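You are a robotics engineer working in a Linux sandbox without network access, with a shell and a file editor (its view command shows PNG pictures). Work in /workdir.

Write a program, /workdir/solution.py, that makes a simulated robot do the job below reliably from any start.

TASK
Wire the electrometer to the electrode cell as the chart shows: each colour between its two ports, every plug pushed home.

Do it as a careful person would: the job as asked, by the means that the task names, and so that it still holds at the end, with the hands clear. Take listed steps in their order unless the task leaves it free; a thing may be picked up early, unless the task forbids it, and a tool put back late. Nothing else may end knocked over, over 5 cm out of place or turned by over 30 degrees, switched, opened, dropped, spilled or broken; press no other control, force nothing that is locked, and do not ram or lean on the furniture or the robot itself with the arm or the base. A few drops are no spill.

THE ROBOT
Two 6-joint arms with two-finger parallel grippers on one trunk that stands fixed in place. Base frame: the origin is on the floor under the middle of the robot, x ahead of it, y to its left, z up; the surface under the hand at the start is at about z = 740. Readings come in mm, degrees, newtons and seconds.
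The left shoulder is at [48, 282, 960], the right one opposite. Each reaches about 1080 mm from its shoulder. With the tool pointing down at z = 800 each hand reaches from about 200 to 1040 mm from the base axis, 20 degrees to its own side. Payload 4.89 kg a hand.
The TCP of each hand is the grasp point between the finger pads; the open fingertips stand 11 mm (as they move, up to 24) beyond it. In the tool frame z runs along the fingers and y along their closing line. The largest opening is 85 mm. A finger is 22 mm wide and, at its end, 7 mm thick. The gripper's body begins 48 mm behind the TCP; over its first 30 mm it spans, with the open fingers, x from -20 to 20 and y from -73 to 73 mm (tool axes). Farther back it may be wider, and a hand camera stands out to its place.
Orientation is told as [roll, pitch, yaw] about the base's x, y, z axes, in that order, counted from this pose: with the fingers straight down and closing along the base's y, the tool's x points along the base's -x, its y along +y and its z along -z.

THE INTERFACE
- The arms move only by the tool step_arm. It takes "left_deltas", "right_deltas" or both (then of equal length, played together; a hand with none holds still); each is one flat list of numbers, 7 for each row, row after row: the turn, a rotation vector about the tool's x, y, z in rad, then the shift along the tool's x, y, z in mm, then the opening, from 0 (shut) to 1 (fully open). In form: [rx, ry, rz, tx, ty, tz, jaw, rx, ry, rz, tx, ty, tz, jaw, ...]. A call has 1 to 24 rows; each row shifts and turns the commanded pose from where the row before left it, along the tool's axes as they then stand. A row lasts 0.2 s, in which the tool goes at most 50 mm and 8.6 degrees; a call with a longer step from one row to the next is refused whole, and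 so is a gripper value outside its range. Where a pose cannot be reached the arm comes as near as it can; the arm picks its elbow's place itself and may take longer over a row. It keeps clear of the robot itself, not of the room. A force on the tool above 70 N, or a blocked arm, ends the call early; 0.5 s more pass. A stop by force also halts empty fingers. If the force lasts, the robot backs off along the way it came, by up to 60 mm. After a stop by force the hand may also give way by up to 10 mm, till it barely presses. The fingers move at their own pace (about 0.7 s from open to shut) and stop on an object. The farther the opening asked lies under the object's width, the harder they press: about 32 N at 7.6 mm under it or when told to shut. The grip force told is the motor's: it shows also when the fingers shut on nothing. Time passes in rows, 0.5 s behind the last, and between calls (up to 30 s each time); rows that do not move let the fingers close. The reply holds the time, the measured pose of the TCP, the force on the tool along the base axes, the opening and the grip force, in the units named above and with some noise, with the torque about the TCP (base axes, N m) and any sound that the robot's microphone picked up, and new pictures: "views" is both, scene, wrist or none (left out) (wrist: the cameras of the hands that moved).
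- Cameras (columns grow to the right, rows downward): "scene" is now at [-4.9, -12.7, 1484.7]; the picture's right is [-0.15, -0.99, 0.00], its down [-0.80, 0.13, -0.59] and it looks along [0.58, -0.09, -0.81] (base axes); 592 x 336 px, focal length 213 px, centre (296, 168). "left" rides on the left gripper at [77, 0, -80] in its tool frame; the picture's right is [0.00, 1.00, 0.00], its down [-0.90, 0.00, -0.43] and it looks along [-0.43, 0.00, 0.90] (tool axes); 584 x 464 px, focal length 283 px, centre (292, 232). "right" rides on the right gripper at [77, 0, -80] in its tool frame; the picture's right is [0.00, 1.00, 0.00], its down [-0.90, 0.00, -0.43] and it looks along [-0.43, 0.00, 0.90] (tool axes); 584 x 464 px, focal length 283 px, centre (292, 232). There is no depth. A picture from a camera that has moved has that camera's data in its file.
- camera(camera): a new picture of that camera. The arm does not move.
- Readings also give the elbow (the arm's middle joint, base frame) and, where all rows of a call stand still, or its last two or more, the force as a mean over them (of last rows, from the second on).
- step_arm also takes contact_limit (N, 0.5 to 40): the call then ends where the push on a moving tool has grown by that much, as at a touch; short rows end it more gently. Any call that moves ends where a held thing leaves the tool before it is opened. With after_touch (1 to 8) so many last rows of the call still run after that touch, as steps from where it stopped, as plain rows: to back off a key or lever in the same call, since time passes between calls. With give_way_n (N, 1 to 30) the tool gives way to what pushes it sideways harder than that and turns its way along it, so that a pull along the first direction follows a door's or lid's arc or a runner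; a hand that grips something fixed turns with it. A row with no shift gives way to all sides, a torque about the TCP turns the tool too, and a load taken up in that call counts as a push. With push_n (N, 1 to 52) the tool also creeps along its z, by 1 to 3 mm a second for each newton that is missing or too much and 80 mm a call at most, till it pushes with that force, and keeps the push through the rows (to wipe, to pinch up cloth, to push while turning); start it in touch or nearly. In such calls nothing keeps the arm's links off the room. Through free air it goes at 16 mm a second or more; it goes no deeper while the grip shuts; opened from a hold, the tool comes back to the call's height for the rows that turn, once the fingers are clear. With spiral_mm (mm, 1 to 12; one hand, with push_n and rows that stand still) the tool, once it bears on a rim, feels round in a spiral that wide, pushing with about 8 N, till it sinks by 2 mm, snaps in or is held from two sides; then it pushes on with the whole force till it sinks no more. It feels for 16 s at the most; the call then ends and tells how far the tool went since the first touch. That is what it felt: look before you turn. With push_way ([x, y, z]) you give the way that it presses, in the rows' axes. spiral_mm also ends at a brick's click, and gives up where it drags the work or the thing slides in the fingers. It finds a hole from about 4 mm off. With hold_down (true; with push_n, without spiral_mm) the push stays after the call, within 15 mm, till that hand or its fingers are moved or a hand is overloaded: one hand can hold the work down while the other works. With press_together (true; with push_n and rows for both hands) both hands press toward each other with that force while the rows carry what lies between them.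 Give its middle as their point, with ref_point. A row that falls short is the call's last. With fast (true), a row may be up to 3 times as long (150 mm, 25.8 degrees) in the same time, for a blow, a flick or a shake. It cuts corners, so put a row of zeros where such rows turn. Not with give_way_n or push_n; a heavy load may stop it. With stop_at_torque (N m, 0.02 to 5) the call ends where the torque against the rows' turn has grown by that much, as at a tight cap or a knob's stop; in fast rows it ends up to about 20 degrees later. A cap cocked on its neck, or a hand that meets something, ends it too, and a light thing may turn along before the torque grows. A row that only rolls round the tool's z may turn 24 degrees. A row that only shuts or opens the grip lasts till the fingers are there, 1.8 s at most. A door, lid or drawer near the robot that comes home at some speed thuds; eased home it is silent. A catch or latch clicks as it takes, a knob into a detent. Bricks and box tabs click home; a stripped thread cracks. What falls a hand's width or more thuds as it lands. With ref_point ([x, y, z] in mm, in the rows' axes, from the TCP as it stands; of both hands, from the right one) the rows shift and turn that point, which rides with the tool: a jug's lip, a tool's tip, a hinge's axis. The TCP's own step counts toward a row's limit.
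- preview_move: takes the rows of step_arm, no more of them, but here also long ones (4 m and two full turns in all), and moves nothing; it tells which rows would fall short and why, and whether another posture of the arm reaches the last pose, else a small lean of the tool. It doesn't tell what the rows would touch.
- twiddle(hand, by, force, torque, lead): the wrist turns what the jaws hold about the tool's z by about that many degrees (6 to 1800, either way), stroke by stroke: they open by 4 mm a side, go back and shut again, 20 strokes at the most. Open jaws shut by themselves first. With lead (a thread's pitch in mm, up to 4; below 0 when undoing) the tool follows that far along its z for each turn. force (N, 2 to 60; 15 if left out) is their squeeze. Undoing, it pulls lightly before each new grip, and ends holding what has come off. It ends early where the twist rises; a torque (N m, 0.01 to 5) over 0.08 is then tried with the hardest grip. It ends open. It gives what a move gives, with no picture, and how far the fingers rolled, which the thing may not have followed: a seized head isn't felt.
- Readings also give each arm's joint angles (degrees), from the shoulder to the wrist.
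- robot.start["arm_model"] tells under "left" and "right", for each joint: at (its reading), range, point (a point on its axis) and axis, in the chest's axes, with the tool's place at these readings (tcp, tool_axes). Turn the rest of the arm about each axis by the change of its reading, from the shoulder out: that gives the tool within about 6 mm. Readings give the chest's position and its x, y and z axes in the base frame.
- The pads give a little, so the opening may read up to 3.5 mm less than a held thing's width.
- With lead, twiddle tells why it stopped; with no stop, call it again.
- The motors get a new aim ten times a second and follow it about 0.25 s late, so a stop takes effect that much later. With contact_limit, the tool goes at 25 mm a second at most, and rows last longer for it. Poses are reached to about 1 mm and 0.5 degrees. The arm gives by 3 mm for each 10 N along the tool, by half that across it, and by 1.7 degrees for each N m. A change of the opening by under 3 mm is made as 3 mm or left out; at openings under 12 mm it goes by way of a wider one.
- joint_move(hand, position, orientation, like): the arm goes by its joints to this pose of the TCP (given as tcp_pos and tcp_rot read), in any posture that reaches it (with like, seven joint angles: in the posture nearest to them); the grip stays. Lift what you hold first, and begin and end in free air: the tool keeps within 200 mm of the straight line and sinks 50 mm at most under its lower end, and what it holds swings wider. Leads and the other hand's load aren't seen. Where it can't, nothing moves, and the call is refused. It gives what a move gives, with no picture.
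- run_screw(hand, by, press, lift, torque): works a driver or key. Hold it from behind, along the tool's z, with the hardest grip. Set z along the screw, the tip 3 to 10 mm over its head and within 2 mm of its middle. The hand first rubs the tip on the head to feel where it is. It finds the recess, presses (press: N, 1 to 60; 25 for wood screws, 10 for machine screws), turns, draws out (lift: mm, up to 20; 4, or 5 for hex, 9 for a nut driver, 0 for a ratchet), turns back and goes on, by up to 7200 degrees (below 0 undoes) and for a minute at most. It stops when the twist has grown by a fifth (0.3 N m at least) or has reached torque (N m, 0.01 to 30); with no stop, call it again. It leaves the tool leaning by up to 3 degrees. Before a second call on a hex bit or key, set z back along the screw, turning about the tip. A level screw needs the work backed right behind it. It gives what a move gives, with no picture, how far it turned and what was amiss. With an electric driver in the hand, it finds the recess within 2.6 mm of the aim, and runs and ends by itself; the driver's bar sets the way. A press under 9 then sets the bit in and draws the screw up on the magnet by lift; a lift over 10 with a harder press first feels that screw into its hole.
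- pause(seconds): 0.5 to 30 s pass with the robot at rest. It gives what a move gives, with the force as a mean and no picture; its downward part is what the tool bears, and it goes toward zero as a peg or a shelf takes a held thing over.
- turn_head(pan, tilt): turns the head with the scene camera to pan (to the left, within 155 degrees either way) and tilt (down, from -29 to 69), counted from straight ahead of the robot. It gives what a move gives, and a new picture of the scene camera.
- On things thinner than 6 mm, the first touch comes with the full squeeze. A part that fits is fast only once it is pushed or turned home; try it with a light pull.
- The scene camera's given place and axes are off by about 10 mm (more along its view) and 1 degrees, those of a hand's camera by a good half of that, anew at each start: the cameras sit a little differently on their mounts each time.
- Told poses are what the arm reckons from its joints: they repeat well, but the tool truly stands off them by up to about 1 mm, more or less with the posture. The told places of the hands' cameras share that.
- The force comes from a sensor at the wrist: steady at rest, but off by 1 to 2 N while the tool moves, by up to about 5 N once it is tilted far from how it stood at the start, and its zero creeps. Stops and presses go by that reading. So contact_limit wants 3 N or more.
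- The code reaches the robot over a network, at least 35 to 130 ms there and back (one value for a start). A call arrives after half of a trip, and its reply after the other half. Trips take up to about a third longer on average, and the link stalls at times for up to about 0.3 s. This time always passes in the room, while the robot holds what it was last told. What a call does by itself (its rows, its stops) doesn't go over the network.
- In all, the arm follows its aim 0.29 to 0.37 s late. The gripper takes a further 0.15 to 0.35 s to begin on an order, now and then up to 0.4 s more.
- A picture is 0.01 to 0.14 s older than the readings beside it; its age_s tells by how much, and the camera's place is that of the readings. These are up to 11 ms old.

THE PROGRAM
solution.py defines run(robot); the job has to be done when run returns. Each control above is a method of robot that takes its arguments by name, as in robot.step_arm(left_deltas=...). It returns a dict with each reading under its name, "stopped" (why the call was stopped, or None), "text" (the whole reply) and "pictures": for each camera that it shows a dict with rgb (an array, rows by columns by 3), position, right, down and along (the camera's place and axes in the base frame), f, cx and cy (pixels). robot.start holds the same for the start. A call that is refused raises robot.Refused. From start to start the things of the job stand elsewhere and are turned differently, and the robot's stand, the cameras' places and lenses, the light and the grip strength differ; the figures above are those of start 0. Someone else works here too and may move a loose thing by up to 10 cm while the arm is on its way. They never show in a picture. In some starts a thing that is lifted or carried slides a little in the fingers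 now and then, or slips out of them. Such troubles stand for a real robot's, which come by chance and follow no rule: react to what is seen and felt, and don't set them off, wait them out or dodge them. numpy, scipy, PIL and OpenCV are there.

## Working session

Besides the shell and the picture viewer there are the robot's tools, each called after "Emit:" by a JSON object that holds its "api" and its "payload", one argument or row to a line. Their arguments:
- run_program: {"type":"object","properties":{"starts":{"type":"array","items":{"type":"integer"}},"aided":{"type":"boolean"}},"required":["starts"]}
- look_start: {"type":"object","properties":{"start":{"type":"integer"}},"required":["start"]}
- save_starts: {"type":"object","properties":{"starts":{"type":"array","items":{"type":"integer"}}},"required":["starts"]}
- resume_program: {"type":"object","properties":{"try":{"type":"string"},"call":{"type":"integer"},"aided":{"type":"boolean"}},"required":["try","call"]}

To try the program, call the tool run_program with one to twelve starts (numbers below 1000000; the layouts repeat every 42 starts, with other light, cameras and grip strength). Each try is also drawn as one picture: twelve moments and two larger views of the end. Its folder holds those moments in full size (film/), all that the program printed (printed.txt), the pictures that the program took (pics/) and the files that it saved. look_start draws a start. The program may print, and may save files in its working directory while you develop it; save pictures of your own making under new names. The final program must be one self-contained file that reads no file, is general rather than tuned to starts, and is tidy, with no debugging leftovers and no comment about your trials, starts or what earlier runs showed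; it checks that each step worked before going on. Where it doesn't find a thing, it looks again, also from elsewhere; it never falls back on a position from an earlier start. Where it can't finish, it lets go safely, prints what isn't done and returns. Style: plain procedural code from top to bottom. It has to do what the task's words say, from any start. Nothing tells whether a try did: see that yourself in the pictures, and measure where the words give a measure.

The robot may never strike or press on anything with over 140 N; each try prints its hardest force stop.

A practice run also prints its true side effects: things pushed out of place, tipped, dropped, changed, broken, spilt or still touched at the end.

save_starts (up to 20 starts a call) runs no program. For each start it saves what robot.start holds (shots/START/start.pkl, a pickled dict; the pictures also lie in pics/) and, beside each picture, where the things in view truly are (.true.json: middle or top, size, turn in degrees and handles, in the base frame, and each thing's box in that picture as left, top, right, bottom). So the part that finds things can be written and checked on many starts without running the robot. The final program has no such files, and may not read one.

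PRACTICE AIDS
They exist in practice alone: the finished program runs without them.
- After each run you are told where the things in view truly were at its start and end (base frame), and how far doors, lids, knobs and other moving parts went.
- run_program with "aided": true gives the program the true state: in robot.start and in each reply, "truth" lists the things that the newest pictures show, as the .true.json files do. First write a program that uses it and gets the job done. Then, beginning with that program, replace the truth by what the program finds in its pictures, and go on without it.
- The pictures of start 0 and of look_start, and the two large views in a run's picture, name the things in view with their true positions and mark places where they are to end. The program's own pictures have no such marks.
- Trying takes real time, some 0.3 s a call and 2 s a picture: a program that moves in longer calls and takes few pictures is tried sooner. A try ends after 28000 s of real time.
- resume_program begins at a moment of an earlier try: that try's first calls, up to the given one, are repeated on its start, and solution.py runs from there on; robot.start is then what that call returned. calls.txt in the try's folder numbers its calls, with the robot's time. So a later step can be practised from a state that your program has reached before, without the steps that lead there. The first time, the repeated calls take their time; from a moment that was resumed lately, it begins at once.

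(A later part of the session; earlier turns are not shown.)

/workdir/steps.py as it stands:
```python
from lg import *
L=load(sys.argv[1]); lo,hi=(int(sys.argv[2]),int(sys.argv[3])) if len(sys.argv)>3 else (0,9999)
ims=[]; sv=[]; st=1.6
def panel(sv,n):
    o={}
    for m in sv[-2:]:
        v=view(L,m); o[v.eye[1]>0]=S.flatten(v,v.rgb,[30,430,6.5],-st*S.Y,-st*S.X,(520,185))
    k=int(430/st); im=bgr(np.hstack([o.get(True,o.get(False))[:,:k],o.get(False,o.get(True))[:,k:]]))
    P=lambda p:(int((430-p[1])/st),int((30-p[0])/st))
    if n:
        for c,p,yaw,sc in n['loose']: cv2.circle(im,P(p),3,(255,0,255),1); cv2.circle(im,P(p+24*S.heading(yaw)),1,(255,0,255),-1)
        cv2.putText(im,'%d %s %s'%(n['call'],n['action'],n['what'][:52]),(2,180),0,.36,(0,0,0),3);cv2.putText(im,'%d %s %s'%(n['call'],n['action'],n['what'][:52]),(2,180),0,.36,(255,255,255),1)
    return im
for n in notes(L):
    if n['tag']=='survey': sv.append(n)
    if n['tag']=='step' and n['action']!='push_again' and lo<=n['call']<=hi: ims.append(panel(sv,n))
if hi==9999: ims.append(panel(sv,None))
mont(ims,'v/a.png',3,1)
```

```bash
cd /workdir && cat src/g_act.py src/harness.py
```

```text
# ---------------------------------------------------------------- handling the leads

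def close_on(s, grip, squeeze=SQUEEZE):
    """Lower the open fingers onto a grip and close them; returns whether they got down."""
    down = move(s, drawn_back(grip.pose, HOVER), grip.pose, opening=grip.opening, pace=6, touching=True, contact_limit=10)
    if not down and s.pose[2] > grip.pose[2] + 4.5:
        return False
    move(s, grip.pose if down else drawn_back(s.pose, 0.5), opening=squeeze, rest=2, touching=True)
    return True


def holds_plug(s):
    """Whether the fingers hold a plug, and no cord beside it."""
    return 11.0 < grip_width(s) < 13.4


def holds_anything(s):
    return grip_width(s) > s.opening + 1.5


def let_go(s, opening=GRIP_OPENING):
    move(s, s.pose, opening=opening, rest=2, touching=True)


def record_grip(s, place, tilt, firm):
    """Keep in mind how the fingers hold the plug that lies at this place."""
    hand, axes = hand_place(s)
    s.held = SimpleNamespace(offset=axes.T @ (place - hand) * (1, 0, 1), tilt=tilt, firm=firm)


def take_plug(s, plug, grip, firm):
    """Look at the plug again from close by, grip it, firmly if asked and possible, and draw it from under any cord.

    Returns whether it is held.
    """
    look_from(s, drawn_back(grip.pose, HOVER), GRIP_OPENING)
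    chart = map_bench(s.view)
    seen = fit_plug(chart, plug.colour, plug.place, plug.yaw)
    note(s, "hover", colour=plug.colour, was=(plug.place, plug.yaw), now=(seen.place, seen.yaw), score=seen.score)
    better = None
    if seen.score > 0.55:
        plug.place, plug.yaw = seen.place, seen.yaw
        merge_maps(s, s.charts + [chart])
        better = first_reachable(s, sorted(plug_grips(s, plug), key=lambda other: other.cost - 25 * (firm and other.firm)))
    first_try = all(np.linalg.norm(grip.pose[:3] - failed[:3]) > 20 for failed in s.failed)
    if not better or (first_try and better.cost > grip.cost + 40) or abs(better.pose[3] - grip.pose[3]) > 30:
        s.failed.append(grip.pose)
        return False
    note(s, "grip", pose=better.pose, cost=better.cost, cover=better.cover)
    s.failed.append(better.pose)
    if not (close_on(s, better) and holds_plug(s)):
        return False
    record_grip(s, plug.place, better.pose[4], better.firm)
    withdrawn = s.pose + np.r_[4 * Z - 42 * heading(plug.yaw), 0, 0, 0]
    over_pin = sample(s.clutter, along_plug(plug.place, plug.yaw, np.arange(23.0, PIN_END, 2), [-5, 5])).max(axis=0).min() > 0.45
    over_body = foreign_colour(s, plug.colour, along_plug(plug.place, plug.yaw, np.arange(0.0, 24, 2))) > 0.4
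    if (over_pin or over_body) and clearance(withdrawn, GRIP_OPENING, obstacles_near(s, withdrawn[:3], plug)) > 0:
        move(s, s.pose + np.r_[4 * Z, 0, 0, 0], withdrawn, contact_limit=SNAG)
    return holds_plug(s)


def holding_pose(s, place, yaw):
    """The pose of the hand that brings the held plug to this place and yaw."""
    return np.r_[place - tool_axes(yaw, s.held.tilt, 0) @ s.held.offset, yaw, s.held.tilt, 0]


def haul(s, *poses, limit=SNAG):
    """Take a held lead through the poses; where a cord catches, stop and slacken it.  Returns whether it got there."""
    start = s.pose
    arrived = move(s, *poses, pace=32, contact_limit=limit)
    if not arrived and s.reply["stopped"] and holds_anything(s):
        note(s, "caught", force=hand_force(s), pose=s.pose)
        back = (start - s.pose)[:2]
        move(s, s.pose + np.r_[back * min(1.0, 30 / (np.linalg.norm(back) + 1)), 0, 0, 0, 0], contact_limit=limit)
    return arrived


def carry(s, place, yaw, limit=SNAG):
    """Lift the held plug over the others, and bring it to this place and yaw."""
    goal = holding_pose(s, place, yaw)
    turned = within_reach(s, goal)
    goal = goal if turned is None else turned
    height = goal[2] + CARRY_HEIGHT - place[2]
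    lifted = drawn_back(s.pose, height - s.pose[2])
    clear = np.r_[min(lifted[0], -60), lifted[1], height, lifted[3], goal[4:]]
    clear[:2] = nearest_reachable(s, clear)[:2]
    return haul(s, lifted, clear, np.r_[goal[:2], height, goal[3:]], goal, limit=limit) and holds_plug(s)


def lay_down(s, colour, place, yaw):
    """Put the held plug down at a clear spot near this place."""
    spot, yaw = free_spot(s, colour, place, np.clip(yaw, -90, 90) * np.array([1, 0.6, 0.2]), 25)
    note(s, "lay", spot=spot, turn=yaw)
    if holds_anything(s):
        carry(s, spot + 8 * Z, yaw)
    if holds_anything(s):
        low = np.r_[min(s.pose[0], -70), s.pose[1], holding_pose(s, spot, yaw)[2] + 0.5, s.pose[3:]]
        move(s, np.r_[low[:2], s.pose[2:]], low, pace=6, contact_limit=5)
    let_go(s)


def trail_cord(s, *poses):
    """Take the held cord through the poses; if it catches, lower it where it is."""
    if not haul(s, *poses, limit=8):
        above = np.r_[min(s.pose[0], -70), s.pose[1:]]
        move(s, above, np.r_[above[:2], min(above[2], FINGERTIP + 50), above[3:]], pace=12, contact_limit=8)


def pull_cord(s, colour, end, grip, rise):
    """Draw a plug that cannot be taken into the open by its cord: back along the cord, then up and to a clear spot.

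    A cord that is taken together with others is only drawn back.
    """
    s.failed.append(grip.pose)
    look_from(s, drawn_back(grip.pose, HOVER), grip.opening)
    note(s, "cord", pose=grip.pose, length=grip.length, opening=grip.opening)
    if close_on(s, grip, 0.0) and holds_anything(s):
        low = drawn_back(s.pose, 6)
        drawn = low - np.r_[(45 if grip.alone else 80) * heading(grip.forward), 0, 0, 0]
        drawn[0] = min(drawn[0], max(low[0], -70))
        poses = [low, drawn if clearance(drawn, 4, obstacles_near(s, drawn[:3])) > 0 else low]
        if grip.alone:
            handle = grip.length - RELIEF_END
            spot, yaw = free_spot(s, colour, end, grip.forward + np.array([0, -30, 30, -60, 60]), 50, handle)
            note(s, "lay", spot=spot, turn=yaw)
            high = drawn_back(poses[-1], rise)
            high[0] = min(high[0], -70)
            goal = (spot - handle * heading(yaw)).clip((BENCH_EDGE + 10, -380, 0), (-80, 350, 10))
            goal = np.r_[goal[:2], low[2], low[3] + yaw - grip.forward, 0, 0]
            poses += [high, np.r_[goal[:2], high[2], goal[3:]], goal]
        trail_cord(s, *poses)
    let_go(s, grip.opening)


def grip_overhang(s, edge):
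    """Feel with the fingers for a cord that hangs below this place of the front edge; returns whether it is held."""
    for out in (18, 32, 46):
        above = np.array([BENCH_EDGE - out, edge[1], TRAVEL_HEIGHT, 0, 0, 0])
        below = np.r_[above[:2], FINGERTIP - 55, above[3:]]
        if move(s, above, opening=45) and move(s, below, pace=8, contact_limit=6):
            move(s, below, opening=0.0, rest=2)
            note(s, "grope", pose=s.pose, width=grip_width(s))
            if holds_anything(s):
                return True
        let_go(s, 45)
        move(s, *rise_clear(s), rest=1, contact_limit=SNAG)
    return False


def fetch_up(s, colour, edge):
    """Haul up a plug that hangs over the front edge, as high as its cord allows, and trail it onto the bench."""
    s.failed.append(np.r_[edge, 0, 0, 0])
    if grip_overhang(s, edge):
        anchors = [seat(s, port) + RELIEF_END * X for port in s.gaps if s.wiring[port] == colour]
        anchor = anchors[0] if anchors else np.array([-60, edge[1], PORT_Z])
        radius = np.linalg.norm(edge - anchor)
        side = np.sign(anchor[1] - edge[1] if abs(anchor[1] - edge[1]) > 60 else 0.1 - anchor[1])
        top = nearest_reachable(s, np.r_[anchor + (0.4 * min(radius, 250), 0, 0.9 * radius + FINGERTIP), 0, 0, 0])
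        aside = np.array([-90, np.clip(anchor[1] + 0.9 * radius * side, -330, 330), 130, 0, 0, 0])
        haul(s, s.pose + np.r_[70 * Z, 0, 0, 0], top, limit=8)
        trail_cord(s, aside, aside - np.r_[85 * Z, 0, 0, 0])
        let_go(s)


def resistance(s, *poses):
    """Go through the poses with the held plug; returns the force with which the port or the panel pushes back."""
    move(s, *poses, pace=7, rest=1, touching=True)
    note(s, "press", force=hand_force(s) - s.rest_force, pose=s.pose)
    return (s.rest_force - hand_force(s))[0]


def rocked(pose, pivot, turn):
    """The pose tilted about a point."""
    return np.r_[pivot + tool_axes(0, turn, 0) @ TOOL_DOWN @ (pose[:3] - pivot), pose[3], pose[4] + turn, pose[5]]


def enter_port(s, port):
    """Feel for the port with the pin of the held plug, and rock the plug till the pin slides half way in.

    Returns whether it did.
    """
    start, slack = s.pose, 1.5 * min(s.setbacks[port], 3)
    for aside, up in SEARCH:
        lined_up = start + (0, aside, up, 0, 0, 0)
        if resistance(s, np.r_[start[0], s.pose[1:]], lined_up, ahead(lined_up, STANDOFF + 6)) < 10:
            break
    else:
        return False
    half_way = ahead(lined_up, STANDOFF + PIN_LENGTH / 2 + 0.5)
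    if resistance(s, half_way) < 9.5 + slack:
        return True
    nose_up, nose_down = np.arange(4, 31 - start[4], 4), -np.arange(4, 13 + start[4], 4)[:4]
    for turn in np.r_[nose_down, nose_up] if up < 0 else np.r_[nose_up, nose_down]:
        if resistance(s, rocked(half_way, s.ports[port] + 5 * X, turn)) < 5.5 + slack:
            return True
    return False


def push_home(s, port, distance):
    """Push the held plug, whose pin is in the port, about so far till it snaps in; returns whether it was resisted."""
    start = s.pose
    for beyond in (4, 7, 10):
        went = move(s, ahead(start, distance + beyond), pace=5, touching=True, contact_limit=30)
        force = (s.rest_force - hand_force(s))[0]
        note(s, "push", gap=start[0] + distance - hand_place(s)[0][0], force=hand_force(s) - s.rest_force, heard=list(s.heard))
        if any("snap" in sound for sound in s.heard):
            s.allowed[port] = HOME_GAP
        if not went or force > (16 if s.heard else 21):
            break
    return force > 15


def release(s):
    """Stop pushing and open the fingers."""
    move(s, np.r_[hand_place(s)[0] - 0.5 * X, s.pose[3:]], opening=GRIP_OPENING, rest=3, touching=True)


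def connect(s, port):
    """Bring the held plug to its port and push it in; returns whether it is in."""
    before = seat(s, port) - (PIN_LENGTH + STANDOFF) * X
    if not carry(s, before, 0, SNAG + 4 * min(s.setbacks[port], 3)):
        return False
    move(s, s.pose, rest=1, trim=0.9)
    note(s, "inhand", held=s.held.__dict__, port=port, colour=s.wiring[port])
    outside, s.rest_force, s.heard = s.pose, hand_force(s), []
    if not (enter_port(s, port) and holds_plug(s)):
        move(s, ahead(s.pose, -PIN_LENGTH), ahead(outside, -15), pace=10)
        return False
    s.gaps[port], s.allowed[port], s.pushes[port] = 0.0, -np.inf, 0
    push_home(s, port, PIN_LENGTH / 2 - 0.5)
    release(s)
    return True


def deliver(s, port):
    """Connect the held plug, or lay it down again if it will not go in."""
    if not connect(s, port):
        s.setbacks[port] += 1
        lay_down(s, s.wiring[port], hand_place(s)[0] * (1, 1, 0) + PLUG_RADIUS * Z, wrap(s.pose[3]))


def move_plug(s, plug, grip, port):
    """Take a plug to its port; without a port or a firm grip, take it to a clear spot."""
    if not take_plug(s, plug, grip, firm=port is not None):
        if s.opening == SQUEEZE:
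            let_go(s)
    elif port is None or not s.held.firm:
        lay_down(s, plug.colour, plug.place, plug.yaw)
    else:
        deliver(s, port)


def draw_out(s, port):
    """Draw the gripped plug out of its port, and dip its nose so that a cord that hangs on its pin falls off."""
    record_grip(s, seat(s, port) - s.gaps.pop(port) * X, s.pose[4], True)
    move(s, ahead(s.pose, -PIN_LENGTH - STANDOFF), pace=6, touching=True, contact_limit=30)
    high = holding_pose(s, np.array([-90, PORT_Y[port], 80]), 0)
    dipped = nearest_reachable(s, high - (0, 0, 0, 0, 50, 0))
    haul(s, high, dipped, ahead(dipped, -30), ahead(high, -30))


def push_again(s, port):
    """Take hold of a plug that stands out of its port or has not snapped in, and push it home.

    If two pushes have not helped, the plug is connected anew.  One that has snapped in and
    goes no deeper is home, though cords that lie across it may make it seem to stand out a little.
    """
    gap, pushes = s.gaps[port], s.pushes[port]
    s.pushes[port] += 1
    nearly_home = np.isfinite(s.allowed[port]) and gap < HOME_GAP + 0.5 * min(pushes + 1, 3)
    pose = np.r_[seat(s, port) - (gap + (6, 11, 1)[pushes % 3]) * X + (5 - FINGERTIP) * tool_axes(0, 8, 0)[:, 2], 0, 8, 0]
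    look_from(s, drawn_back(pose, HOVER), GRIP_OPENING)
    s.rest_force, s.heard = hand_force(s), []
    down = close_on(s, SimpleNamespace(pose=pose, opening=GRIP_OPENING))
    gripped = down and holds_plug(s)
    if gripped and pushes >= 2 and not nearly_home:
        draw_out(s, port)
        deliver(s, port)
        return
    if down and not holds_anything(s):
        del s.gaps[port]
    elif (push_home(s, port, gap) if gripped else pushes >= 2) and nearly_home and not s.heard:
        s.allowed[port] = max(gap + CREEP, HOME_GAP)
    release(s)




# ======== development harness
import pickle, time, traceback
LOG=[]
def _short(v):
    if isinstance(v,SimpleNamespace):
        if hasattr(v,'colour'): return '%s@%s/%.0f'%(v.colour,v.place[:2].round().astype(int).tolist(),v.yaw)
        return 'grip(c%.0f t%.0f r%.0f l%.0f)'%(v.cost,v.pose[4],v.pose[5],v.lift)
    if isinstance(v,np.ndarray): return str(v.round(1).tolist())
    if isinstance(v,(tuple,list)): return '('+' '.join(_short(x) for x in v)+')'
    if isinstance(v,(float,np.floating)): return '%.2f'%v
    if callable(v): return v.__name__
    return str(v)
TXT=open('notes.txt','w')
def note(s,tag,**kw):
    if tag=='inhand': s.robot.camera(camera=s.hand)
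    if tag=='step':
        kw['steps']=[_short(x) for x in sorted(kw['steps'],key=lambda x:x[0])[:12]]; kw['what']=_short(kw['what'])
        kw['loose']=[(p.colour,p.place.copy(),p.yaw,p.score) for p in s.loose]; kw['gaps']=dict(s.gaps); kw['failed']=list(s.failed); kw['setbacks']=list(s.setbacks); kw['wiring']=s.wiring
    print(CALLS[0],'t%.0f'%s.reply['t'],tag,*['%s=%s'%(k,_short(v)) for k,v in kw.items() if k not in('steps','loose','failed','wiring','held','setbacks','gaps')],file=TXT,flush=True)
    LOG.append(dict(kind='note',tag=tag,call=CALLS[0],origin=s.origin.copy(),yaw=s.yaw,mount=s.mount.copy(),ports=getattr(s,'ports',None),pic=LAST[0],**kw))
CALLS=[0]; LAST=[None]
class Spy:
    def __init__(self,robot):
        self._r=robot; self.start=robot.start; self.Refused=robot.Refused
        LOG.append(dict(kind='start',reply=self._slim(robot.start)))
    def _slim(self,r):
        r=dict(r)
        if r.get('pictures'):
            r['pictures']={k:{**v,'rgb':cv2.imencode('.png',np.asarray(v['rgb']))[1]} for k,v in r['pictures'].items()}
            LAST[0]=len(LOG)
        return r
    def __getattr__(self,name):
        def call(**kw):
            r=getattr(self._r,name)(**kw); CALLS[0]+=1
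            LOG.append(dict(kind='call',name=name,call=CALLS[0],args=kw,reply=self._slim(r)))
            return r
        return call
_run=run
def run(robot):
    t0=time.time()
    try:
        _run(Spy(robot))
    finally:
        pickle.dump(LOG,open('log.pkl','wb'))
        print('real %.0f cpu %.0f'%(time.time()-t0,time.process_time()))
```

```bash
cd /workdir && cat src/e_see.py src/c_find.py src/d_chart.py
```

```text
# ---------------------------------------------------------------- seeing the leads

def cell(points):
    """Rows and columns of places in a map of the bench."""
    return np.moveaxis(np.asarray(points)[..., :2] - MAP_CORNER, -1, 0)


def sample(image, points):
    return map_coordinates(image, cell(points), order=1)


def along_plug(place, yaw, lengths, widths=(0.0,)):
    """A grid of points laid out along and across a heading."""
    lengths, widths = np.meshgrid(lengths, widths, indexing="ij")
    return place + lengths[..., None] * heading(yaw) + widths[..., None] * heading(yaw + 90)


def map_bench(view, height=PLUG_RADIUS):
    """How strongly each colour shows at each place of a level plane, in mm steps."""
    corner = np.r_[MAP_CORNER, height]
    x, y = np.mgrid[:MAP_SIZE[1], :MAP_SIZE[0]] + MAP_CORNER[:, None, None]
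    ahead = (x - view.eye[0]) * view.axes[0, 2] + (y - view.eye[1]) * view.axes[1, 2] + (height - view.eye[2]) * view.axes[2, 2]
    shown = (flatten(view, np.float32(~view.hidden), corner, Y, X, MAP_SIZE) > 0.99) & (ahead > 0)
    seen = shown & (x < np.where((np.abs(y) > BOX_END + 30) | (np.abs(y) < 22), 25, 5))
    rgb = blur(flatten(view, view.rgb, corner, Y, X, MAP_SIZE), 0.6)
    on_top = seen & (x > BENCH_EDGE) & (x < -20) & (np.abs(y) < 400)
    bench = np.median(rgb[on_top][::7], axis=0) + 1 if on_top.any() else np.full(3, 128.0)
    shade, grey = chroma(rgb / bench), np.float32(rgb / bench).mean(axis=2)
    plain = np.float32(seen & (np.abs(shade) < 0.2) & (x > BENCH_EDGE + 8))
    filling = (cv2.blur(plain * grey.clip(0, 1.3), (61, 61)) + 1e-3) / (cv2.blur(plain, (61, 61)) + 1e-3)
    ground = np.uint8(100 * np.where(plain, grey, filling).clip(0.3, 2.5))
    ground = blur(np.float32(cv2.dilate(cv2.medianBlur(ground, 51), np.ones((11, 11)))), 4) / 100
    shade /= (ground + grey) / 2
    tints = {}
    for colour, (hue, strength) in HUES.items():
        turned = shade * np.exp(-1j * np.radians(hue))
        tints[colour] = (turned.real - 1.2 * np.abs(turned.imag)) / strength
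    headroom = np.clip(0.7 * (255 / bench.mean() / ground - 1), 0.15, 0.45)
    tints["white"] = (grey / ground - 1.04 - 3 * (np.abs(shade) - 0.14).clip(0)) / headroom
    tints = {colour: np.float32(tint.clip(0, 1) * seen) for colour, tint in tints.items()}
    return SimpleNamespace(eye=view.eye, height=height, seen=seen, tints=tints)


def onto(chart, points):
    """Where points in space show in a map."""
    return chart.eye + (points - chart.eye) * (chart.height - chart.eye[2]) / (points[..., 2:] - chart.eye[2])


def plug_outline(chart, place, yaw, points):
    """How far inside a plug's outline, as the map shows it, these points of the map lie."""
    angles = np.linspace(0, 2 * np.pi, 12, endpoint=False)[:, None]
    circle = np.cos(angles) * heading(yaw + 90) + np.sin(angles) * Z
    depths = []
    for part in ((BODY_END, PLUG_RADIUS), (-BODY_END, PLUG_RADIUS)), ((-BODY_END, 4.5), (RELIEF_END, 3.0)):
        rims = onto(chart, np.vstack([place + length * heading(yaw) + radius * circle for length, radius in part]))
        sides = ConvexHull(rims[:, :2]).equations
        depths.append(-(points[:, :2] @ sides[:, :2].T + sides[:, 2]).max(axis=1))
    return np.maximum(*depths)


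def fit_plug(chart, colour, place, yaw, front=27.0):
    """The plug of this colour that lies near this place and yaw, with a score of how well it shows.

    Only its part behind the length front counts.
    """
    plug = SimpleNamespace(colour=colour, place=np.array(place, float), yaw=yaw, score=0.0, chart=chart)
    others = [tint for name, tint in chart.tints.items() if name != colour]

    def misses(pose):
        depth = plug_outline(chart, np.r_[pose[:2], place[2]], pose[2], points) + np.tanh(pose[3])
        lack = 0.5 + 0.5 * np.tanh(depth / 1.3) - shown
        return np.r_[lack * np.where(lack > 0, 1, 0.5), pose[3]]

    for _ in range(2):
        points = onto(chart, along_plug(plug.place, plug.yaw, np.arange(-27.0, front), np.arange(-13.0, 14))).reshape(-1, 3)
        depth = plug_outline(chart, plug.place, plug.yaw, points)
        clear = sample(chart.seen, points) & (sum(sample(tint, points) for tint in others) < 0.4)
        if np.mean(clear[depth > 0]) < 0.5 or np.mean(sample(chart.seen, points)[depth > 0]) < 0.8:
            return plug
        points = points[clear & (depth > -4.5)]
        shown = sample(chart.tints[colour], points)
        fit = least_squares(misses, np.r_[plug.place[:2], plug.yaw, 0], x_scale=[1, 1, 3, 1], ftol=1e-3, max_nfev=12)
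        plug.place, plug.yaw = np.r_[fit.x[:2], place[2]], wrap(fit.x[2])
    depth = plug_outline(chart, plug.place, plug.yaw, points)
    shaded = 1.2 if colour == "white" else 0.0
    rim, around = (depth > 0.8 + shaded) & (depth < 3 + shaded), depth < -1.5
    plug.score = shown @ rim / max(rim.sum(), 1) - 0.6 * shown @ around / max(around.sum(), 1)
    return plug


def plug_stencil(yaw):
    """A filter that answers to a plug of this yaw seen from above."""
    x, y = np.mgrid[-34:35, -34:35]
    length = x * heading(yaw)[0] + y * heading(yaw)[1]
    width = np.abs(y * heading(yaw)[0] - x * heading(yaw)[1])
    radius = np.interp(length, [-33, -32, RELIEF_END, -BODY_END - 1, -BODY_END, BODY_END + 1, BODY_END + 2],
                       [-9, 2, 3, 4.5, PLUG_RADIUS, PLUG_RADIUS, -1])
    inside = np.clip(radius - width + 0.5, 0, 1)
    return np.float32((2 * inside - ((width < 10.5) & (length > -32) & (length < 27))) / inside.sum())


STENCILS = [plug_stencil(yaw) for yaw in range(0, 360, 10)]


def find_plugs(chart, colour, seated=()):
    """All that looks like a plug of this colour on the bench, apart from those seated at the given places."""
    tint, plugs = chart.tints[colour].copy(), []

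    def erase(place, yaw):
        corners = onto(chart, along_plug(place, yaw, [RELIEF_END, BODY_END + 3], [-PLUG_RADIUS, PLUG_RADIUS]))
        cv2.fillConvexPoly(tint, np.int32(cell(corners.reshape(4, 3)[[0, 1, 3, 2]])[::-1].T.round()), 0)

    for place in seated:
        erase(place, 0.0)
    for _ in range(5):
        _, peak, _, (column, row) = cv2.minMaxLoc(blur(tint, 4))
        if peak < 0.48:
            break
        patch = cv2.getRectSubPix(tint, (97, 97), (float(column), float(row)))
        answers = np.array([cv2.matchTemplate(patch, stencil, cv2.TM_CCORR) for stencil in STENCILS])
        turn, down, across = np.unravel_index(np.argmax(answers), answers.shape)
        plug = fit_plug(chart, colour, np.r_[MAP_CORNER + (row + down - 14, column + across - 14), chart.height], 10.0 * turn)
        if plug.score > 0.55 and answers.max() > 0.35 and plug.place[0] > BENCH_EDGE + 3:
            plugs.append(plug)
            erase(plug.place, plug.yaw)
        cv2.circle(tint, (column, row), 7, 0, -1)
    return plugs


def broad_parts(tint):
    """What is left of a tint without the things as thin as a cord."""
    return cv2.morphologyEx(tint, cv2.MORPH_OPEN, cv2.getStructuringElement(cv2.MORPH_ELLIPSE, (9, 9)))


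def merge_maps(s, charts):
    """Set the colours and the clutter on the bench, each place from the nearest map that shows it."""
    x, y = np.ogrid[:MAP_SIZE[1], :MAP_SIZE[0]]
    ranges = [np.where(c.seen, (x + MAP_CORNER[0] - c.eye[0]) ** 2 + (y + MAP_CORNER[1] - c.eye[1]) ** 2 + c.eye[2] ** 2, 1e9)
              for c in charts]
    nearest = np.argmin(ranges, axis=0)
    s.tints = {colour: np.choose(nearest, [c.tints[colour] for c in charts]) for colour in COLOURS}
    sheen = broad_parts(s.tints["white"])
    s.tints["white"] -= sheen * (sheen < 0.85)
    s.clutter = blur(np.max(list(s.tints.values()), axis=0), 0.8)
    s.lumps = broad_parts(s.clutter)


def seat(s, port):
    """The place of a plug that is home in this port."""
    return s.ports[port] - BODY_END * X


def seat_gap(s, chart, port):
    """How far the plug in this port stands out, or None if no plug shows there."""
    plug = fit_plug(chart, s.wiring[port], seat(s, port) - 3 * X, 0.0, front=2.0)
    gap, aside, _ = seat(s, port) + GAP_BIAS * X - plug.place
    note(s, "gap", port=port, gap=gap, aside=aside, score=plug.score, turn=plug.yaw)
    return gap if plug.score > 0.5 and abs(aside) < 4 and abs(plug.yaw) < 15 and gap < PIN_LENGTH - 3 else None


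def look_down_on(s, place):
    """A picture from straight above a place."""
    return look_from(s, [place[0] + 75, place[1], 150, 0, 0, 0])


def survey(s, aside=0.0):
    """Look the bench over: set s.gaps for the plugs in ports, and s.loose, the plugs on the bench."""
    sides = sorted((175, -175), key=lambda y: abs(y - s.pose[1]))
    views = []
    for y in sides:
        views.append(look_from(s, [-58 - abs(aside), y + aside, 250, 0, -10, 0], GRIP_OPENING, wary=bool(s.failed)))
        note(s, "survey")
    raised = [map_bench(view, PORT_Z) for view in views] if s.gaps else []
    for port in list(s.gaps):
        gap = seat_gap(s, min(raised, key=lambda chart: abs(chart.eye[1] - PORT_Y[port])), port)
        if gap is None or gap > s.allowed[port]:
            gap = seat_gap(s, map_bench(look_down_on(s, (-70, PORT_Y[port])), PORT_Z), port)
        elif s.allowed[port] == HOME_GAP:
            s.allowed[port] = min(gap + CREEP, HOME_GAP)
        s.gaps[port] = gap
    s.gaps = {port: gap for port, gap in s.gaps.items() if gap is not None}
    s.charts = [map_bench(view) for view in views]
    merge_maps(s, s.charts)
    s.loose = []
    for colour in COLOURS:
        seated = [seat(s, port) - gap * X for port, gap in s.gaps.items() if s.wiring[port] == colour]
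        sightings = [plug for chart in s.charts for plug in find_plugs(chart, colour, seated)] if len(seated) < 2 else []
        plugs = []
        for plug in sorted(sightings, key=lambda p: np.linalg.norm(p.place - p.chart.eye) / 500 - min(p.score, 0.9)):
            if all(np.abs(spin(-other.yaw) @ (plug.place - other.place) / (25, 8, 1)).max() > 1 for other in plugs):
                plugs.append(plug)
        s.loose += plugs[:2 - len(seated)]


def look_closer(s):
    """Map the bench again from right above the loose plugs, where raised cords show in their true places."""
    for plug in s.loose[:4]:
        s.charts.append(map_bench(look_down_on(s, plug.place)))
        seen = fit_plug(s.charts[-1], plug.colour, plug.place, plug.yaw)
        if seen.score > 0.55:
            plug.place, plug.yaw = seen.place, seen.yaw
    merge_maps(s, s.charts)


def trace_cord(s, colour, place, yaw):
    """Places and headings at 5 mm steps along the cord that leaves a place toward this yaw."""
    tint, turns, path, unseen = blur(s.tints[colour], 1.2), np.arange(-30.0, 31.0, 5.0), [], 0
    while unseen < 6 and len(path) < CORD_LENGTH / 5:
        shown = np.array([sample(tint, along_plug(place, yaw + turn, np.arange(3.0, 16, 2))).mean() for turn in turns])
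        yaw += turns[np.argmax(shown - np.abs(turns) / 300)]
        place = place + 5 * heading(yaw)
        unseen = 0 if sample(tint, place[None])[0] > 0.2 else unseen + 1
        path.append((np.r_[place[:2], CORD_RADIUS], yaw))
    return path[:len(path) - unseen]


# ---------------------------------------------------------------- finding the ports

def guess_bench(s, pictures):
    """Likely places (x, y, yaw) of the bench frame in the base frame: two rows of five dark spots under bright tops."""
    base = SimpleNamespace(origin=np.zeros(3), yaw=0.0)
    step, corner, size = 3.0, np.array([100.0, -1000.0, BENCH_HEIGHT + PORT_Z]), (350, 667)
    maps = []
    for picture in pictures:
        view = make_view(base, picture)
        grey = view.rgb.mean(axis=2)
        ports = flatten(view, grey, corner, step * X, step * Y, size)
        level = np.log(ports + 15)
        spots = (blur(level, 13 / step) - blur(level, 4 / step)) * cv2.erode(np.uint8(ports > 0), np.ones((9, 9)))
        maps.append((spots, np.log(blur(flatten(view, grey, corner + 40 * Z, step * X, step * Y, size), 5 / step) + 15)))
    guesses = []
    for yaw in np.arange(-90.0, 91.0, 3.0):
        inward, along = heading(yaw)[:2] / step, heading(yaw + 90)[:2] / step
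        total = np.zeros(size[::-1], np.float32)
        for spots, tops in maps:
            between = np.maximum(shifted(spots, *PITCH / 2 * along), shifted(spots, *-PITCH / 2 * along)).clip(0)
            bright = np.minimum(shifted(tops, *10 * inward), shifted(tops, *70 * inward)) - shifted(tops, *-14 * inward)
            port = np.clip((spots - between) / 0.08, -0.25, 1) * (0.4 + np.clip(2 * bright, 0, 0.6))
            row = sum(shifted(port, *k * PITCH * along) for k in range(-2, 3))
            row = cv2.dilate(row.clip(0) ** 2, np.ones((3, 3)))
            total += cv2.dilate(shifted(row, *PORT_Y[2] * along) + shifted(row, *PORT_Y[7] * along), np.ones((9, 9)))
        total = blur(total, 2)
        guesses += [(total[v, u], corner[0] + step * u, corner[1] + step * v, yaw) for v, u in peaks(total, 41, 0)[:3]]
    places = []
    for _, x, y, yaw in sorted(guesses, reverse=True):
        if all(np.hypot(x - p[0], y - p[1]) > 120 or abs(yaw - p[2]) > 20 for p in places):
            places.append((x, y, yaw))
    return places[:3]


def choose_hand(s):
    """Work with the arm that stands nearer to the leads; draw the other one back to its own side."""
    corners = [to_base(s, [-150, y, 0, 0, 0, 0])[0][:2] for y in (-250, 370)]
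    pivots = {hand: np.array(model["point"][0][:2]) for hand, model in s.robot.start["arm_model"].items()}
    worker, idle = sorted(pivots, key=lambda hand: max(np.linalg.norm(c - pivots[hand]) for c in corners))
    take_hand(s, idle)
    rest = [pivots[idle][0] + 340, pivots[idle][1] * 1.1, BENCH_HEIGHT + 360]
    move(s, np.r_[spin(-s.yaw) @ (rest - s.origin), s.pose[3:]])
    take_hand(s, worker)


def panel_discs(view, x=0.0):
    """The discs of a port's size on the upright plane at this x."""
    return find_discs(view, np.array([x, 340.0, 110.0]), -0.5 * Y, -0.5 * Z, (1360, 300), 2 * PORT_RADIUS)


def match_rows(view):
    """The shift and turn of the bench frame that put the most ports on discs in the view, and their number."""
    discs = np.vstack([panel_discs(view, x) for x in (0.0, 30.0, -30.0, 60.0)])
    discs = view.eye + (discs - view.eye) * ((PORT_Z - view.eye[2]) / (discs[:, 2:] - view.eye[2]))
    spots = discs[:, 0] + 1j * discs[:, 1]
    spots = np.array([spot for k, spot in enumerate(spots) if np.abs(spots[:k] - spot).min(initial=np.inf) > 6])
    best = 0, np.zeros(3), 0.0
    for (a, b), (i, j) in product(permutations(spots, 2), combinations(range(10), 2)):
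        scale = (a - b) / (1j * (PORT_Y[i] - PORT_Y[j]))
        if j - i < 3 or abs(abs(scale) - 1) > 0.08 or abs(np.angle(scale)) > 0.35:
            continue
        middle = a - scale * 1j * PORT_Y[i]
        gaps = np.abs(middle + scale * 1j * PORT_Y[:, None] - spots).min(axis=1)
        count = np.sum(np.where(gaps < 4, 1 - gaps / 40, 0))
        if count > best[0]:
            best = count, np.array([middle.real, middle.imag, 0.0]), np.degrees(np.angle(scale))
    return best


def find_bench(s):
    """Set the bench frame from the first pictures, and confirm it with a closer look."""
    pictures = list(s.robot.start["pictures"].values())
    pan, tilt = s.robot.start["head pan, tilt"]
    for turn in (0, -25, 25):
        if turn:
            pictures = [s.robot.turn_head(pan=pan + turn, tilt=tilt)["pictures"]["scene"], s.picture]
        for x, y, yaw in guess_bench(s, pictures):
            s.origin, s.yaw = np.array([x, y, BENCH_HEIGHT]), yaw
            choose_hand(s)
            for pose in ([-150, 0, 260, 0, 18, 0], [-190, 40, 260, 0, 20, 0]):
                count, shift, twist = match_rows(look_from(s, pose, FULL_OPENING))
                if count > 7.2:
                    set_frame(s, shift, twist)
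                    return
    raise Stuck("the ports were not found")


def port_places(boxes):
    """The ten ports, from the place and yaw of the middle port of each box."""
    return np.array([box[:3] - k * PITCH * heading(box[3] + 90) for box in boxes.reshape(2, 4) for k in range(-2, 3)])


def calibrate(s):
    """Fit the camera's mount and the places of the ports to pictures of the ports from many sides."""
    poses = [[-85, 135, 150, 0, 22, 0], [-50, 135, 100, 0, 10, 0], [-95, 30, 150, 40, 15, 0],
             [-95, -30, 150, -40, 15, 0], [-50, -135, 100, 0, 10, 0], [-85, -135, 150, 0, 22, 0],
             [-60, 0, 150, 0, 42, 0]]
    spare = [[-100, 80, 130, 20, 25, 0], [-100, -80, 130, -20, 25, 0], [-120, 0, 200, 0, 25, 0]]
    boxes = np.array([0, PORT_Y[2], PORT_Z, 0, 0, PORT_Y[7], PORT_Z, 0])
    sightings = []

    def misses(unknown):
        ports = port_places(unknown[6:])
        errors = [(project(make_view(s, picture, unknown[:6]), ports[seen]) - pixels).ravel()
                  for picture, seen, pixels in sightings]
        return np.concatenate(errors + [unknown[:3] / 30, unknown[3:6] / 0.05, (unknown[6:] - boxes) / 100])

    for number, pose in enumerate([None] + poses + spare):
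        if pose is not None:
            look_from(s, pose)
        view = make_view(s, s.picture, s.mount)
        discs = panel_discs(view)
        gaps = np.linalg.norm(project(view, port_places(boxes))[:, None] - project(view, discs), axis=2)
        scale = view.f / np.linalg.norm(port_places(boxes) - view.eye, axis=1)
        seen = np.nonzero(gaps.min(axis=1, initial=1e3) < 14 * scale)[0]
        if len(seen) >= 2:
            sightings.append((s.picture, seen, project(view, discs)[gaps.argmin(axis=1)[seen]]))
        if not sightings:
            continue
        fit = least_squares(misses, np.r_[s.mount, boxes], loss="soft_l1", f_scale=0.3, x_scale="jac")
        s.mount, boxes = fit.x[:6], fit.x[6:]
        if number >= len(poses) and len(sightings) >= len(poses) and np.percentile(np.abs(fit.fun), 80) < 1:
            break
    else:
        raise Stuck("the camera could not be calibrated on the ports")
    ports = port_places(boxes)
    shift = ports.mean(axis=0) - PORT_Z * Z
    turn = np.degrees(np.arctan2(ports[9, 0] - ports[0, 0], ports[0, 1] - ports[9, 1]))
    set_frame(s, shift, turn)
    s.ports = (ports - shift) @ spin(turn)


# ---------------------------------------------------------------- reading the chart

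def chroma(rgb):
    """Hue and strength of white-balanced colours, as complex numbers."""
    red, green, blue = np.moveaxis(rgb, -1, 0)
    return (red - (green + blue) / 2) + 0.866j * (green - blue)


def chart_lines(view):
    """The two end dots of each of the five lines on the chart, or None."""
    corner = CHART_PLACE + 240 * Y - 200 * CHART_DOWN
    level = np.log(flatten(view, view.rgb.mean(axis=2), corner, -Y, CHART_DOWN, (480, 400)) + 15)
    solid = cv2.dilate(blur(level, 1.0), cv2.getStructuringElement(cv2.MORPH_ELLIPSE, (9, 9)))
    spots = blur(solid, 12) - blur(solid, 3)
    grid = np.array([(across, down * CHART_ROW) for down in range(-2, 3) for across in (-CHART_LINE / 2, CHART_LINE / 2)])
    near = cv2.dilate(spots, np.ones((9, 9)))
    row, column = np.unravel_index(np.argmax(sum(shifted(near.clip(0, 0.3), *dot) for dot in grid)), near.shape)
    dots = []
    for left, top in (grid + (column - 10, row - 10)).round().astype(int):
        patch = spots[max(top, 0):top + 21, max(left, 0):left + 21]
        if patch.shape != (21, 21) or patch.max() < 0.1:
            return None
        down, across = np.unravel_index(np.argmax(patch), patch.shape)
        dots.append(corner - (left + across) * Y + (top + down) * CHART_DOWN)
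    return np.reshape(dots, (-1, 2, 3))


def line_colours(view, lines):
    """How well each line of the chart shows each colour."""
    scores = []
    for left, right in lines:
        corner = 0.8 * left + 0.2 * right - 10 * CHART_DOWN
        strip = np.median(flatten(view, view.rgb, corner, (right - left) / 100, CHART_DOWN, (60, 21)), axis=1)
        shade = chroma(strip[9:12].mean(axis=0) / strip[[0, 1, -2, -1]].max(axis=0))
        scores.append([(shade * np.exp(-1j * np.radians(HUES[colour][0]))).real if colour in HUES else 0.15 - abs(shade)
                       for colour in COLOURS])
    return np.array(scores)


def lettering(view, middle, down, step, size):
    """The dark print round a point of an upright face, with the strokes of the letters brought out."""
    corner = middle + step * (size[0] / 2 * Y - size[1] / 2 * down)
    grey = flatten(view, view.rgb.mean(axis=2), corner, -step * Y, step * down, size)
    ink = 1 - blur(grey, 1.0) / (blur(cv2.morphologyEx(grey, cv2.MORPH_CLOSE, np.ones((21, 21))), 3) + 1)
    return ink - 0.6 * cv2.GaussianBlur(ink, (0, 0), 6, sigmaY=0.1)


def word_likeness(chart_view, words, label_view, ports):
    """How much each word of the chart looks like the label over each port."""
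    labels = [lettering(label_view, port + LABEL_RISE * Z, -Z, 0.3, (136, 40)) for port in ports]
    scores = []
    for word in words:
        sizes = [lettering(chart_view, word, CHART_DOWN, step, (160, 56)) for step in np.arange(0.66, 1.05, 0.03)]
        scores.append([max(cv2.matchTemplate(size, label, cv2.TM_CCOEFF_NORMED).max() for size in sizes) for label in labels])
    return np.array(scores)


def clear_match(scores, margin):
    """The column that goes with each row, or None if another matching is nearly as good."""
    rows = range(len(scores))
    ranking = sorted(permutations(rows), key=lambda columns: -scores[rows, columns].sum())
    return ranking[0] if scores[rows, ranking[0]].sum() - scores[rows, ranking[1]].sum() > margin else None


def read_chart(s):
    """Set s.wiring, the colour that belongs into each port, by matching the chart's words to the ports' labels."""
    for aside, rise in ((0, 0), (30, 20), (-30, 10), (60, -15)):
        labels = {side: look_from(s, [-70, PORT_Y[5 * side + 2] + aside / 2, 140 + rise, 0, 22, 0], FULL_OPENING)
                  for side in (0, 1)}
        view = look_from(s, [-20, aside - 60, 365 + rise, 0, 55, 0])
        note(s, "chart")
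        lines = chart_lines(view)
        if lines is None:
            continue
        colours = clear_match(line_colours(view, lines), 0.06)
        ports = [clear_match(word_likeness(view, lines[:, side] + outward * WORD_OFFSET * Y, labels[side],
                                           s.ports[5 * side:5 * side + 5]), 0.25) for side, outward in enumerate((1, -1))]
        if colours and all(ports):
            s.wiring = {5 * side + port: COLOURS[colour] for side in (0, 1) for port, colour in zip(ports[side], colours)}
            return
    raise Stuck("the chart could not be read")
```

```bash
cd /workdir && ls; cat mkexp.py body2.py ed.py t27.py brief.sh; ls runs 2>/dev/null | tail -30
```

```text
base.py
body1.py
body2.py
brief.sh
build.sh
calls.py
dev.py
e1.py
e2.py
e3.py
e4.py
e5.py
ed.py
fs.py
lg.py
mkexp.py
mont.py
notes.txt
p1.py
p2.py
pics
pv.py
rough.pkl
runs
shots
show.py
solution.py
src
start0
steps.py
t1.py
t10.py
t11.py
t12.py
t13.py
t14.py
t15.py
t16.py
t17.py
t18.py
t19.py
t2.py
t20.py
t21.py
t22.py
t23.py
t24.py
t25.py
t26.py
t27.py
t28.py
t29.py
t3.py
t30.py
t31.py
t4.py
t5.py
t6.py
t7.py
t8.py
t9.py
ty.py
v
from lg import *
run,call,body=sys.argv[1],int(sys.argv[2]),sys.argv[3]
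L=load(run); n=[n for n in notes(L) if n['call']<=call][-1]; st=[m for m in notes(L,'step') if m['call']<=call]
h=[m for m in notes(L,'inhand') if m['call']<=call]
base=''.join(open(f).read() for f in sorted(glob.glob('src/[a-g]_*.py')))+open('src/z_run.py').read()
pre='''
def restore(robot):
    robot.start.setdefault("arm_model",%r); robot.start.setdefault("chest position",%r)
    s=SimpleNamespace(robot=robot,reply=robot.start,mount=np.array(%r),heard=[],wiring=%r,gaps=%r,loose=[],failed=[],setbacks=[0]*10,allowed={k:HOME_GAP for k in range(10)},pushes={k:0 for k in range(10)},
        origin=np.array(%r),yaw=%r,ports=np.array(%r))
    take_hand(s,"left")
'''%(L[0]['reply']['arm_model'],list(L[0]['reply']['chest position']),n['mount'].tolist(),st[-1]['wiring'],{k:float(v) for k,v in st[-1]['gaps'].items()},n['origin'].tolist(),float(n['yaw']),n['ports'].tolist())
if h: pre+='    s.held=SimpleNamespace(offset=np.array(%r),tilt=%r); s.port=%d\n'%(h[-1]['held']['offset'].tolist(),float(h[-1]['held']['tilt']),h[-1]['port'])
pre+='    return s\n'
open('solution.py','w').write(base+pre+open(body).read()+open('src/harness.py').read())

def run(robot):
    s=restore(robot)
    s.gaps[4]=0.0
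    s.failed=[np.zeros(6)]
    global ROUNDS
    ROUNDS=4
    try:
        wire_up(s)
        print('done')
    except Stuck as e: print('stuck',e)
def sub(p,a,b):
    t=open(p).read(); assert a in t,(p,a); open(p,'w').write(t.replace(a,b,1))
def between(p,a,b,new):
    t=open(p).read(); i=t.index(a); j=t.index(b,i) if b else len(t); open(p,'w').write(t[:i]+new+t[j:])
H='src/a_head.py'; G='src/b_geom.py'; C='src/c_find.py'; D='src/d_chart.py'; E='src/e_see.py'; F='src/f_plan.py'; A='src/g_act.py'; R='src/z_run.py'
from lg import *
import time
def replan(run,call,top=6):
    L=load(run); sv=[m for m in notes(L,'survey') if m['call']<=call][-2:]; st=[m for m in notes(L,'step') if m['call']<=call] or notes(L,'step')[:1]
    n=st[-1]; s=state(sv[-1]); s.robot=NS(start=L[0]['reply']); s.reply={'t':0}
    s.wiring=n['wiring']; s.gaps=dict(n['gaps']); s.failed=list(n['failed']); s.setbacks=list(n['setbacks']); s.allowed=[99.0]*10; s.pose=np.zeros(6)
    vs=[view(L,m) for m in sv]; v0=vs[0]
    S.look_from=lambda *a,**k: vs.pop() if vs else v0; S.note=lambda *a,**k:None
    t=time.time(); S.survey(s); t1=time.time(); steps=sorted(S.list_steps(s),key=lambda x:x[0])
    print(run,call,len(s.loose),'%.1f %.1f'%(t1-t,time.time()-t1),'was',n['what'])
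    for x in steps[:top]: print('    ',S._short(x))
    return s
if __name__=='__main__':
    for a in sys.argv[2:]:
        r,c=a.split(':')
        for k in c.split(','): replan(r,int(k),int(sys.argv[1]))
# one line per step
grep -v -E " gap | survey| inhand| chart| cal" runs/$1/notes.txt | sed -E 's/ was=.*score=/ s/; s/colour=[a-z]+//; s/pose=\[[^]]*\]//; s/action=//; s/what=//; s/slant=\[0.0, /[/; s/force=\[([-0-9.]+),[^]]*\]/F\1/; s/heard=//; s/heard: //; s/cost=([-0-9]+)\.[0-9]+/c\1/; s/cover=/cv/' | awk '{ if($3=="step"){printf "\n%s %s",$1,$2; s=4} else s=3; for(i=s;i<=NF;i++) printf " %s",$i; printf " |"}' | cut -c1-${2:-260}; echo
017_start7
017_start8
017_start9
018_start11
019_start1
019_start13
019_start14
019_start15
019_start16
019_start17
019_start18
019_start19
019_start2
019_start20
019_start21
019_start3
020_start13
021_start13
022_start18
022_start22
022_start24
022_start25
022_start26
022_start28
022_start29
022_start48
022_start53
022_start55
022_start61
022_start65
```

```bash
cd /workdir && cp -r src v/src_022 && sh brief.sh 022_start55 200 | head -40; python3 steps.py 022_start55 0 200
```

```text
14 t45 move_plug c-6 (red@[-199, 139]/-85 grip(c1 t0 r5 l0) 1) | hover s0.95 | grip c1 cv5.34 | press F-2.4 | press F-3.5 | push gap=0.07 F-16.3 (snap) |
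26 t101 move_plug c6 (green@[-190, -82]/125 grip(c1 t8 r0 l0) 0) | hover s0.97 | grip c0 cv4.71 | press F-3.7 | press F-3.7 | push gap=0.59 F-14.3 (snap) | push gap=0.24 F-23.0 (snap) |
39 t165 move_plug c15 (green@[-202, 63]/-178 grip(c1 t8 r0 l0) 6) | hover s0.98 | grip c0 cv4.71 | caught F0.1 | lay spot=[-120.0, -75.0, 6.5] turn=51.28 | caught F0.8 |
51 t231 move_plug c30 (blue@[-139, 351]/88 grip(c1 t8 r0 l0) 2) | hover s0.94 | grip c0 cv4.71 | press F-3.5 | press F-4.2 | push gap=0.10 F-10.7 (snap) | push gap=-0.40 F-21.1 (snap) |
64 t288 move_plug c18 (red@[-167, 63]/-95 grip(c1 t8 r0 l0) 8) | hover s0.94 | grip c0 cv4.71 | press F-2.8 | press F-3.0 | push gap=-0.32 F-13.4 (snap) | push gap=-1.59 F-18.9 (snap) |
77 t349 move_plug c36 (white@[-24, -8]/21 grip(c17 t0 r-20 l0) None) | hover s0.82 | grip c21 cv0.61 | lay spot=[-150.0, -150.0, 6.5] turn=22.91 |
85 t403 move_plug c17 (white@[-40, -3]/2 grip(c1 t8 r0 l0) 9) | hover s0.76 | grip c0 cv4.71 | press F-1.0 | press F-5.4 | push gap=-1.17 F-9.8 (snap) | push gap=-1.87 F-18.2 (snap) |
98 t460 move_plug c38 (blue@[-103, 349]/88 grip(c9 t0 r0 l4) None) | hover s0.93 | grip c9 cv2.20 | lay spot=[-140.0, 285.0, 6.5] turn=88.39 |
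107 t510 move_plug c35 (blue@[-139, 285]/89 grip(c1 t8 r0 l0) 5) | hover s0.92 | grip c0 cv4.71 | press F-4.7 | press F-3.8 | push gap=0.60 F-16.0 (snap) | push gap=-1.59 F-18.0 (snap) |
120 t572 move_plug c42 (yellow@[-26, 66]/-84 grip(c23 t0 r25 l0) None) | hover s0.93 | grip c20 cv0.88 | lay spot=[-130.0, 225.0, 6.5] turn=-83.34 |
128 t625 move_plug c13 (yellow@[-71, 29]/-57 grip(c1 t8 r0 l0) 7) | hover s0.97 | grip c0 cv4.71 | press F-2.7 | press F-3.2 | push gap=-0.03 F-11.1 (snap) | push gap=-0.24 F-22.1 (snap) |
141 t679 move_plug c30 (yellow@[-163, 204]/-167 grip(c12 t8 r0 l0) 4) | hover s0.98 | grip c3 cv4.71 | press F-4.3 | press F-5.4 | push gap=-0.07 F-9.6 (snap) | push gap=-1.20 F-15.8 (snap) | push gap
157 t740 move_plug c45 (white@[-133, -169]/2 grip(c9 t0 r0 l4) None) | hover s0.73 | grip c9 cv2.20 | lay spot=[-130.0, -210.0, 6.5] turn=1.62 |
165 t785 move_plug c24 (white@[-133, -210]/-9 grip(c1 t8 r0 l0) 3) | hover s0.80 | grip c0 cv4.71 | press F-1.2 | press F-6.4 | push gap=-1.55 F-10.0 (snap) | push gap=-1.83 F-19.0 (snap) |
178 t844 pull_cord c145 (green [-86.1, -73.8, 2.0] grip(c75 t0 r0 l-0) 100) | cord length=45.00 opening=12.00 |
183 t881 pull_cord c147 (green [-99.9, -57.5, 2.0] grip(c78 t0 r0 l-0) 100) | cord length=65.00 opening=12.00 |
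189 t924 move_plug c103 (green@[-111, -55]/-39 grip(c79 t0 r0 l0) 6) | hover s0.69 | grip c78 cv4.71 |
193 t957 move_plug c53 (green@[-133, -11]/66 grip(c17 t0 r0 l4) None) | hover s0.53 |
197 t994 move_plug c69 (green@[-132, -9]/65 grip(c33 t0 r0 l4) None) | hover s0.52 |
201 t1029 move_plug c99 (green@[-132, -10]/65 grip(c64 t0 r0 l4) None) | hover s0.52 |
205 t1062 move_plug c131 (green@[-132, -9]/65 grip(c105 t8 r0 l0) 6) | hover s0.49 |
209 t1097 move_plug c123 (green@[-133, -11]/65 grip(c88 t0 r0 l4) None) | hover s0.51 |
213 t1131 move_plug c178 (green@[-133, -11]/66 grip(c142 t0 r0 l4) None) | hover s0.53 |
217 t1165 move_plug c155 (green@[-132, -10]/65 grip(c130 t0 r5 l0) 6) | hover s0.52 |
221 t1200 pull_cord c122 (green [-133.9, -13.7, 6.5] grip(c72 t0 r0 l-0) 35) | cord length=15.00 opening=12.00 |
227 t1240 move_plug c161 (green@[-133, -10]/66 grip(c135 t0 r0 l0) 6) | hover s0.53 |
231 t1275 move_plug c171 (green@[-133, -10]/67 grip(c145 t0 r10 l0) 6) | hover s0.54 |
235 t1308 move_plug c179 (green@[-133, -9]/67 grip(c154 t0 r-5 l0) 6) | hover s0.53 |
239 t1343 move_plug c185 (green@[-132, -10]/66 grip(c150 t0 r0 l4) None) | hover s0.54 |
243 t1378 move_plug c201 (green@[-132, -9]/67 grip(c175 t0 r15 l0) 6) | hover s0.54 |
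247 t1412 move_plug c201 (green@[-133, -9]/67 grip(c165 t-22 r0 l0) None) | hover s0.64 | grip c177 cv4.22 |
253 t1455 move_plug c106 (green@[-121, -50]/-48 grip(c82 t0 r5 l0) 6) | hover s0.46 |
258 t1490 move_plug c107 (green@[-121, -50]/-48 grip(c71 t0 r0 l4) None) | hover s0.52 |
263 t1525 move_plug c127 (green@[-121, -50]/-47 grip(c103 t8 r0 l0) 6) | hover s0.54 |
268 t1561 move_plug c131 (green@[-121, -50]/-47 grip(c95 t0 r0 l4) None) | hover s0.51 |
273 t1596 move_plug c144 (green@[-121, -50]/-48 grip(c119 t0 r5 l0) 6) | hover s0.45 |
278 t1631 move_plug c152 (green@[-121, -50]/-47 grip(c127 t0 r-5 l0) 6) | hover s0.54 |
283 t1666 move_plug c160 (green@[-121, -50]/-48 grip(c135 t0 r15 l0) 6) | hover s0.43 |
288 t1701 move_plug c177 (green@[-121, -50]/-48 grip(c142 t0 r25 l0) None) | hover s0.65 | grip c162 cv4.71 |
```

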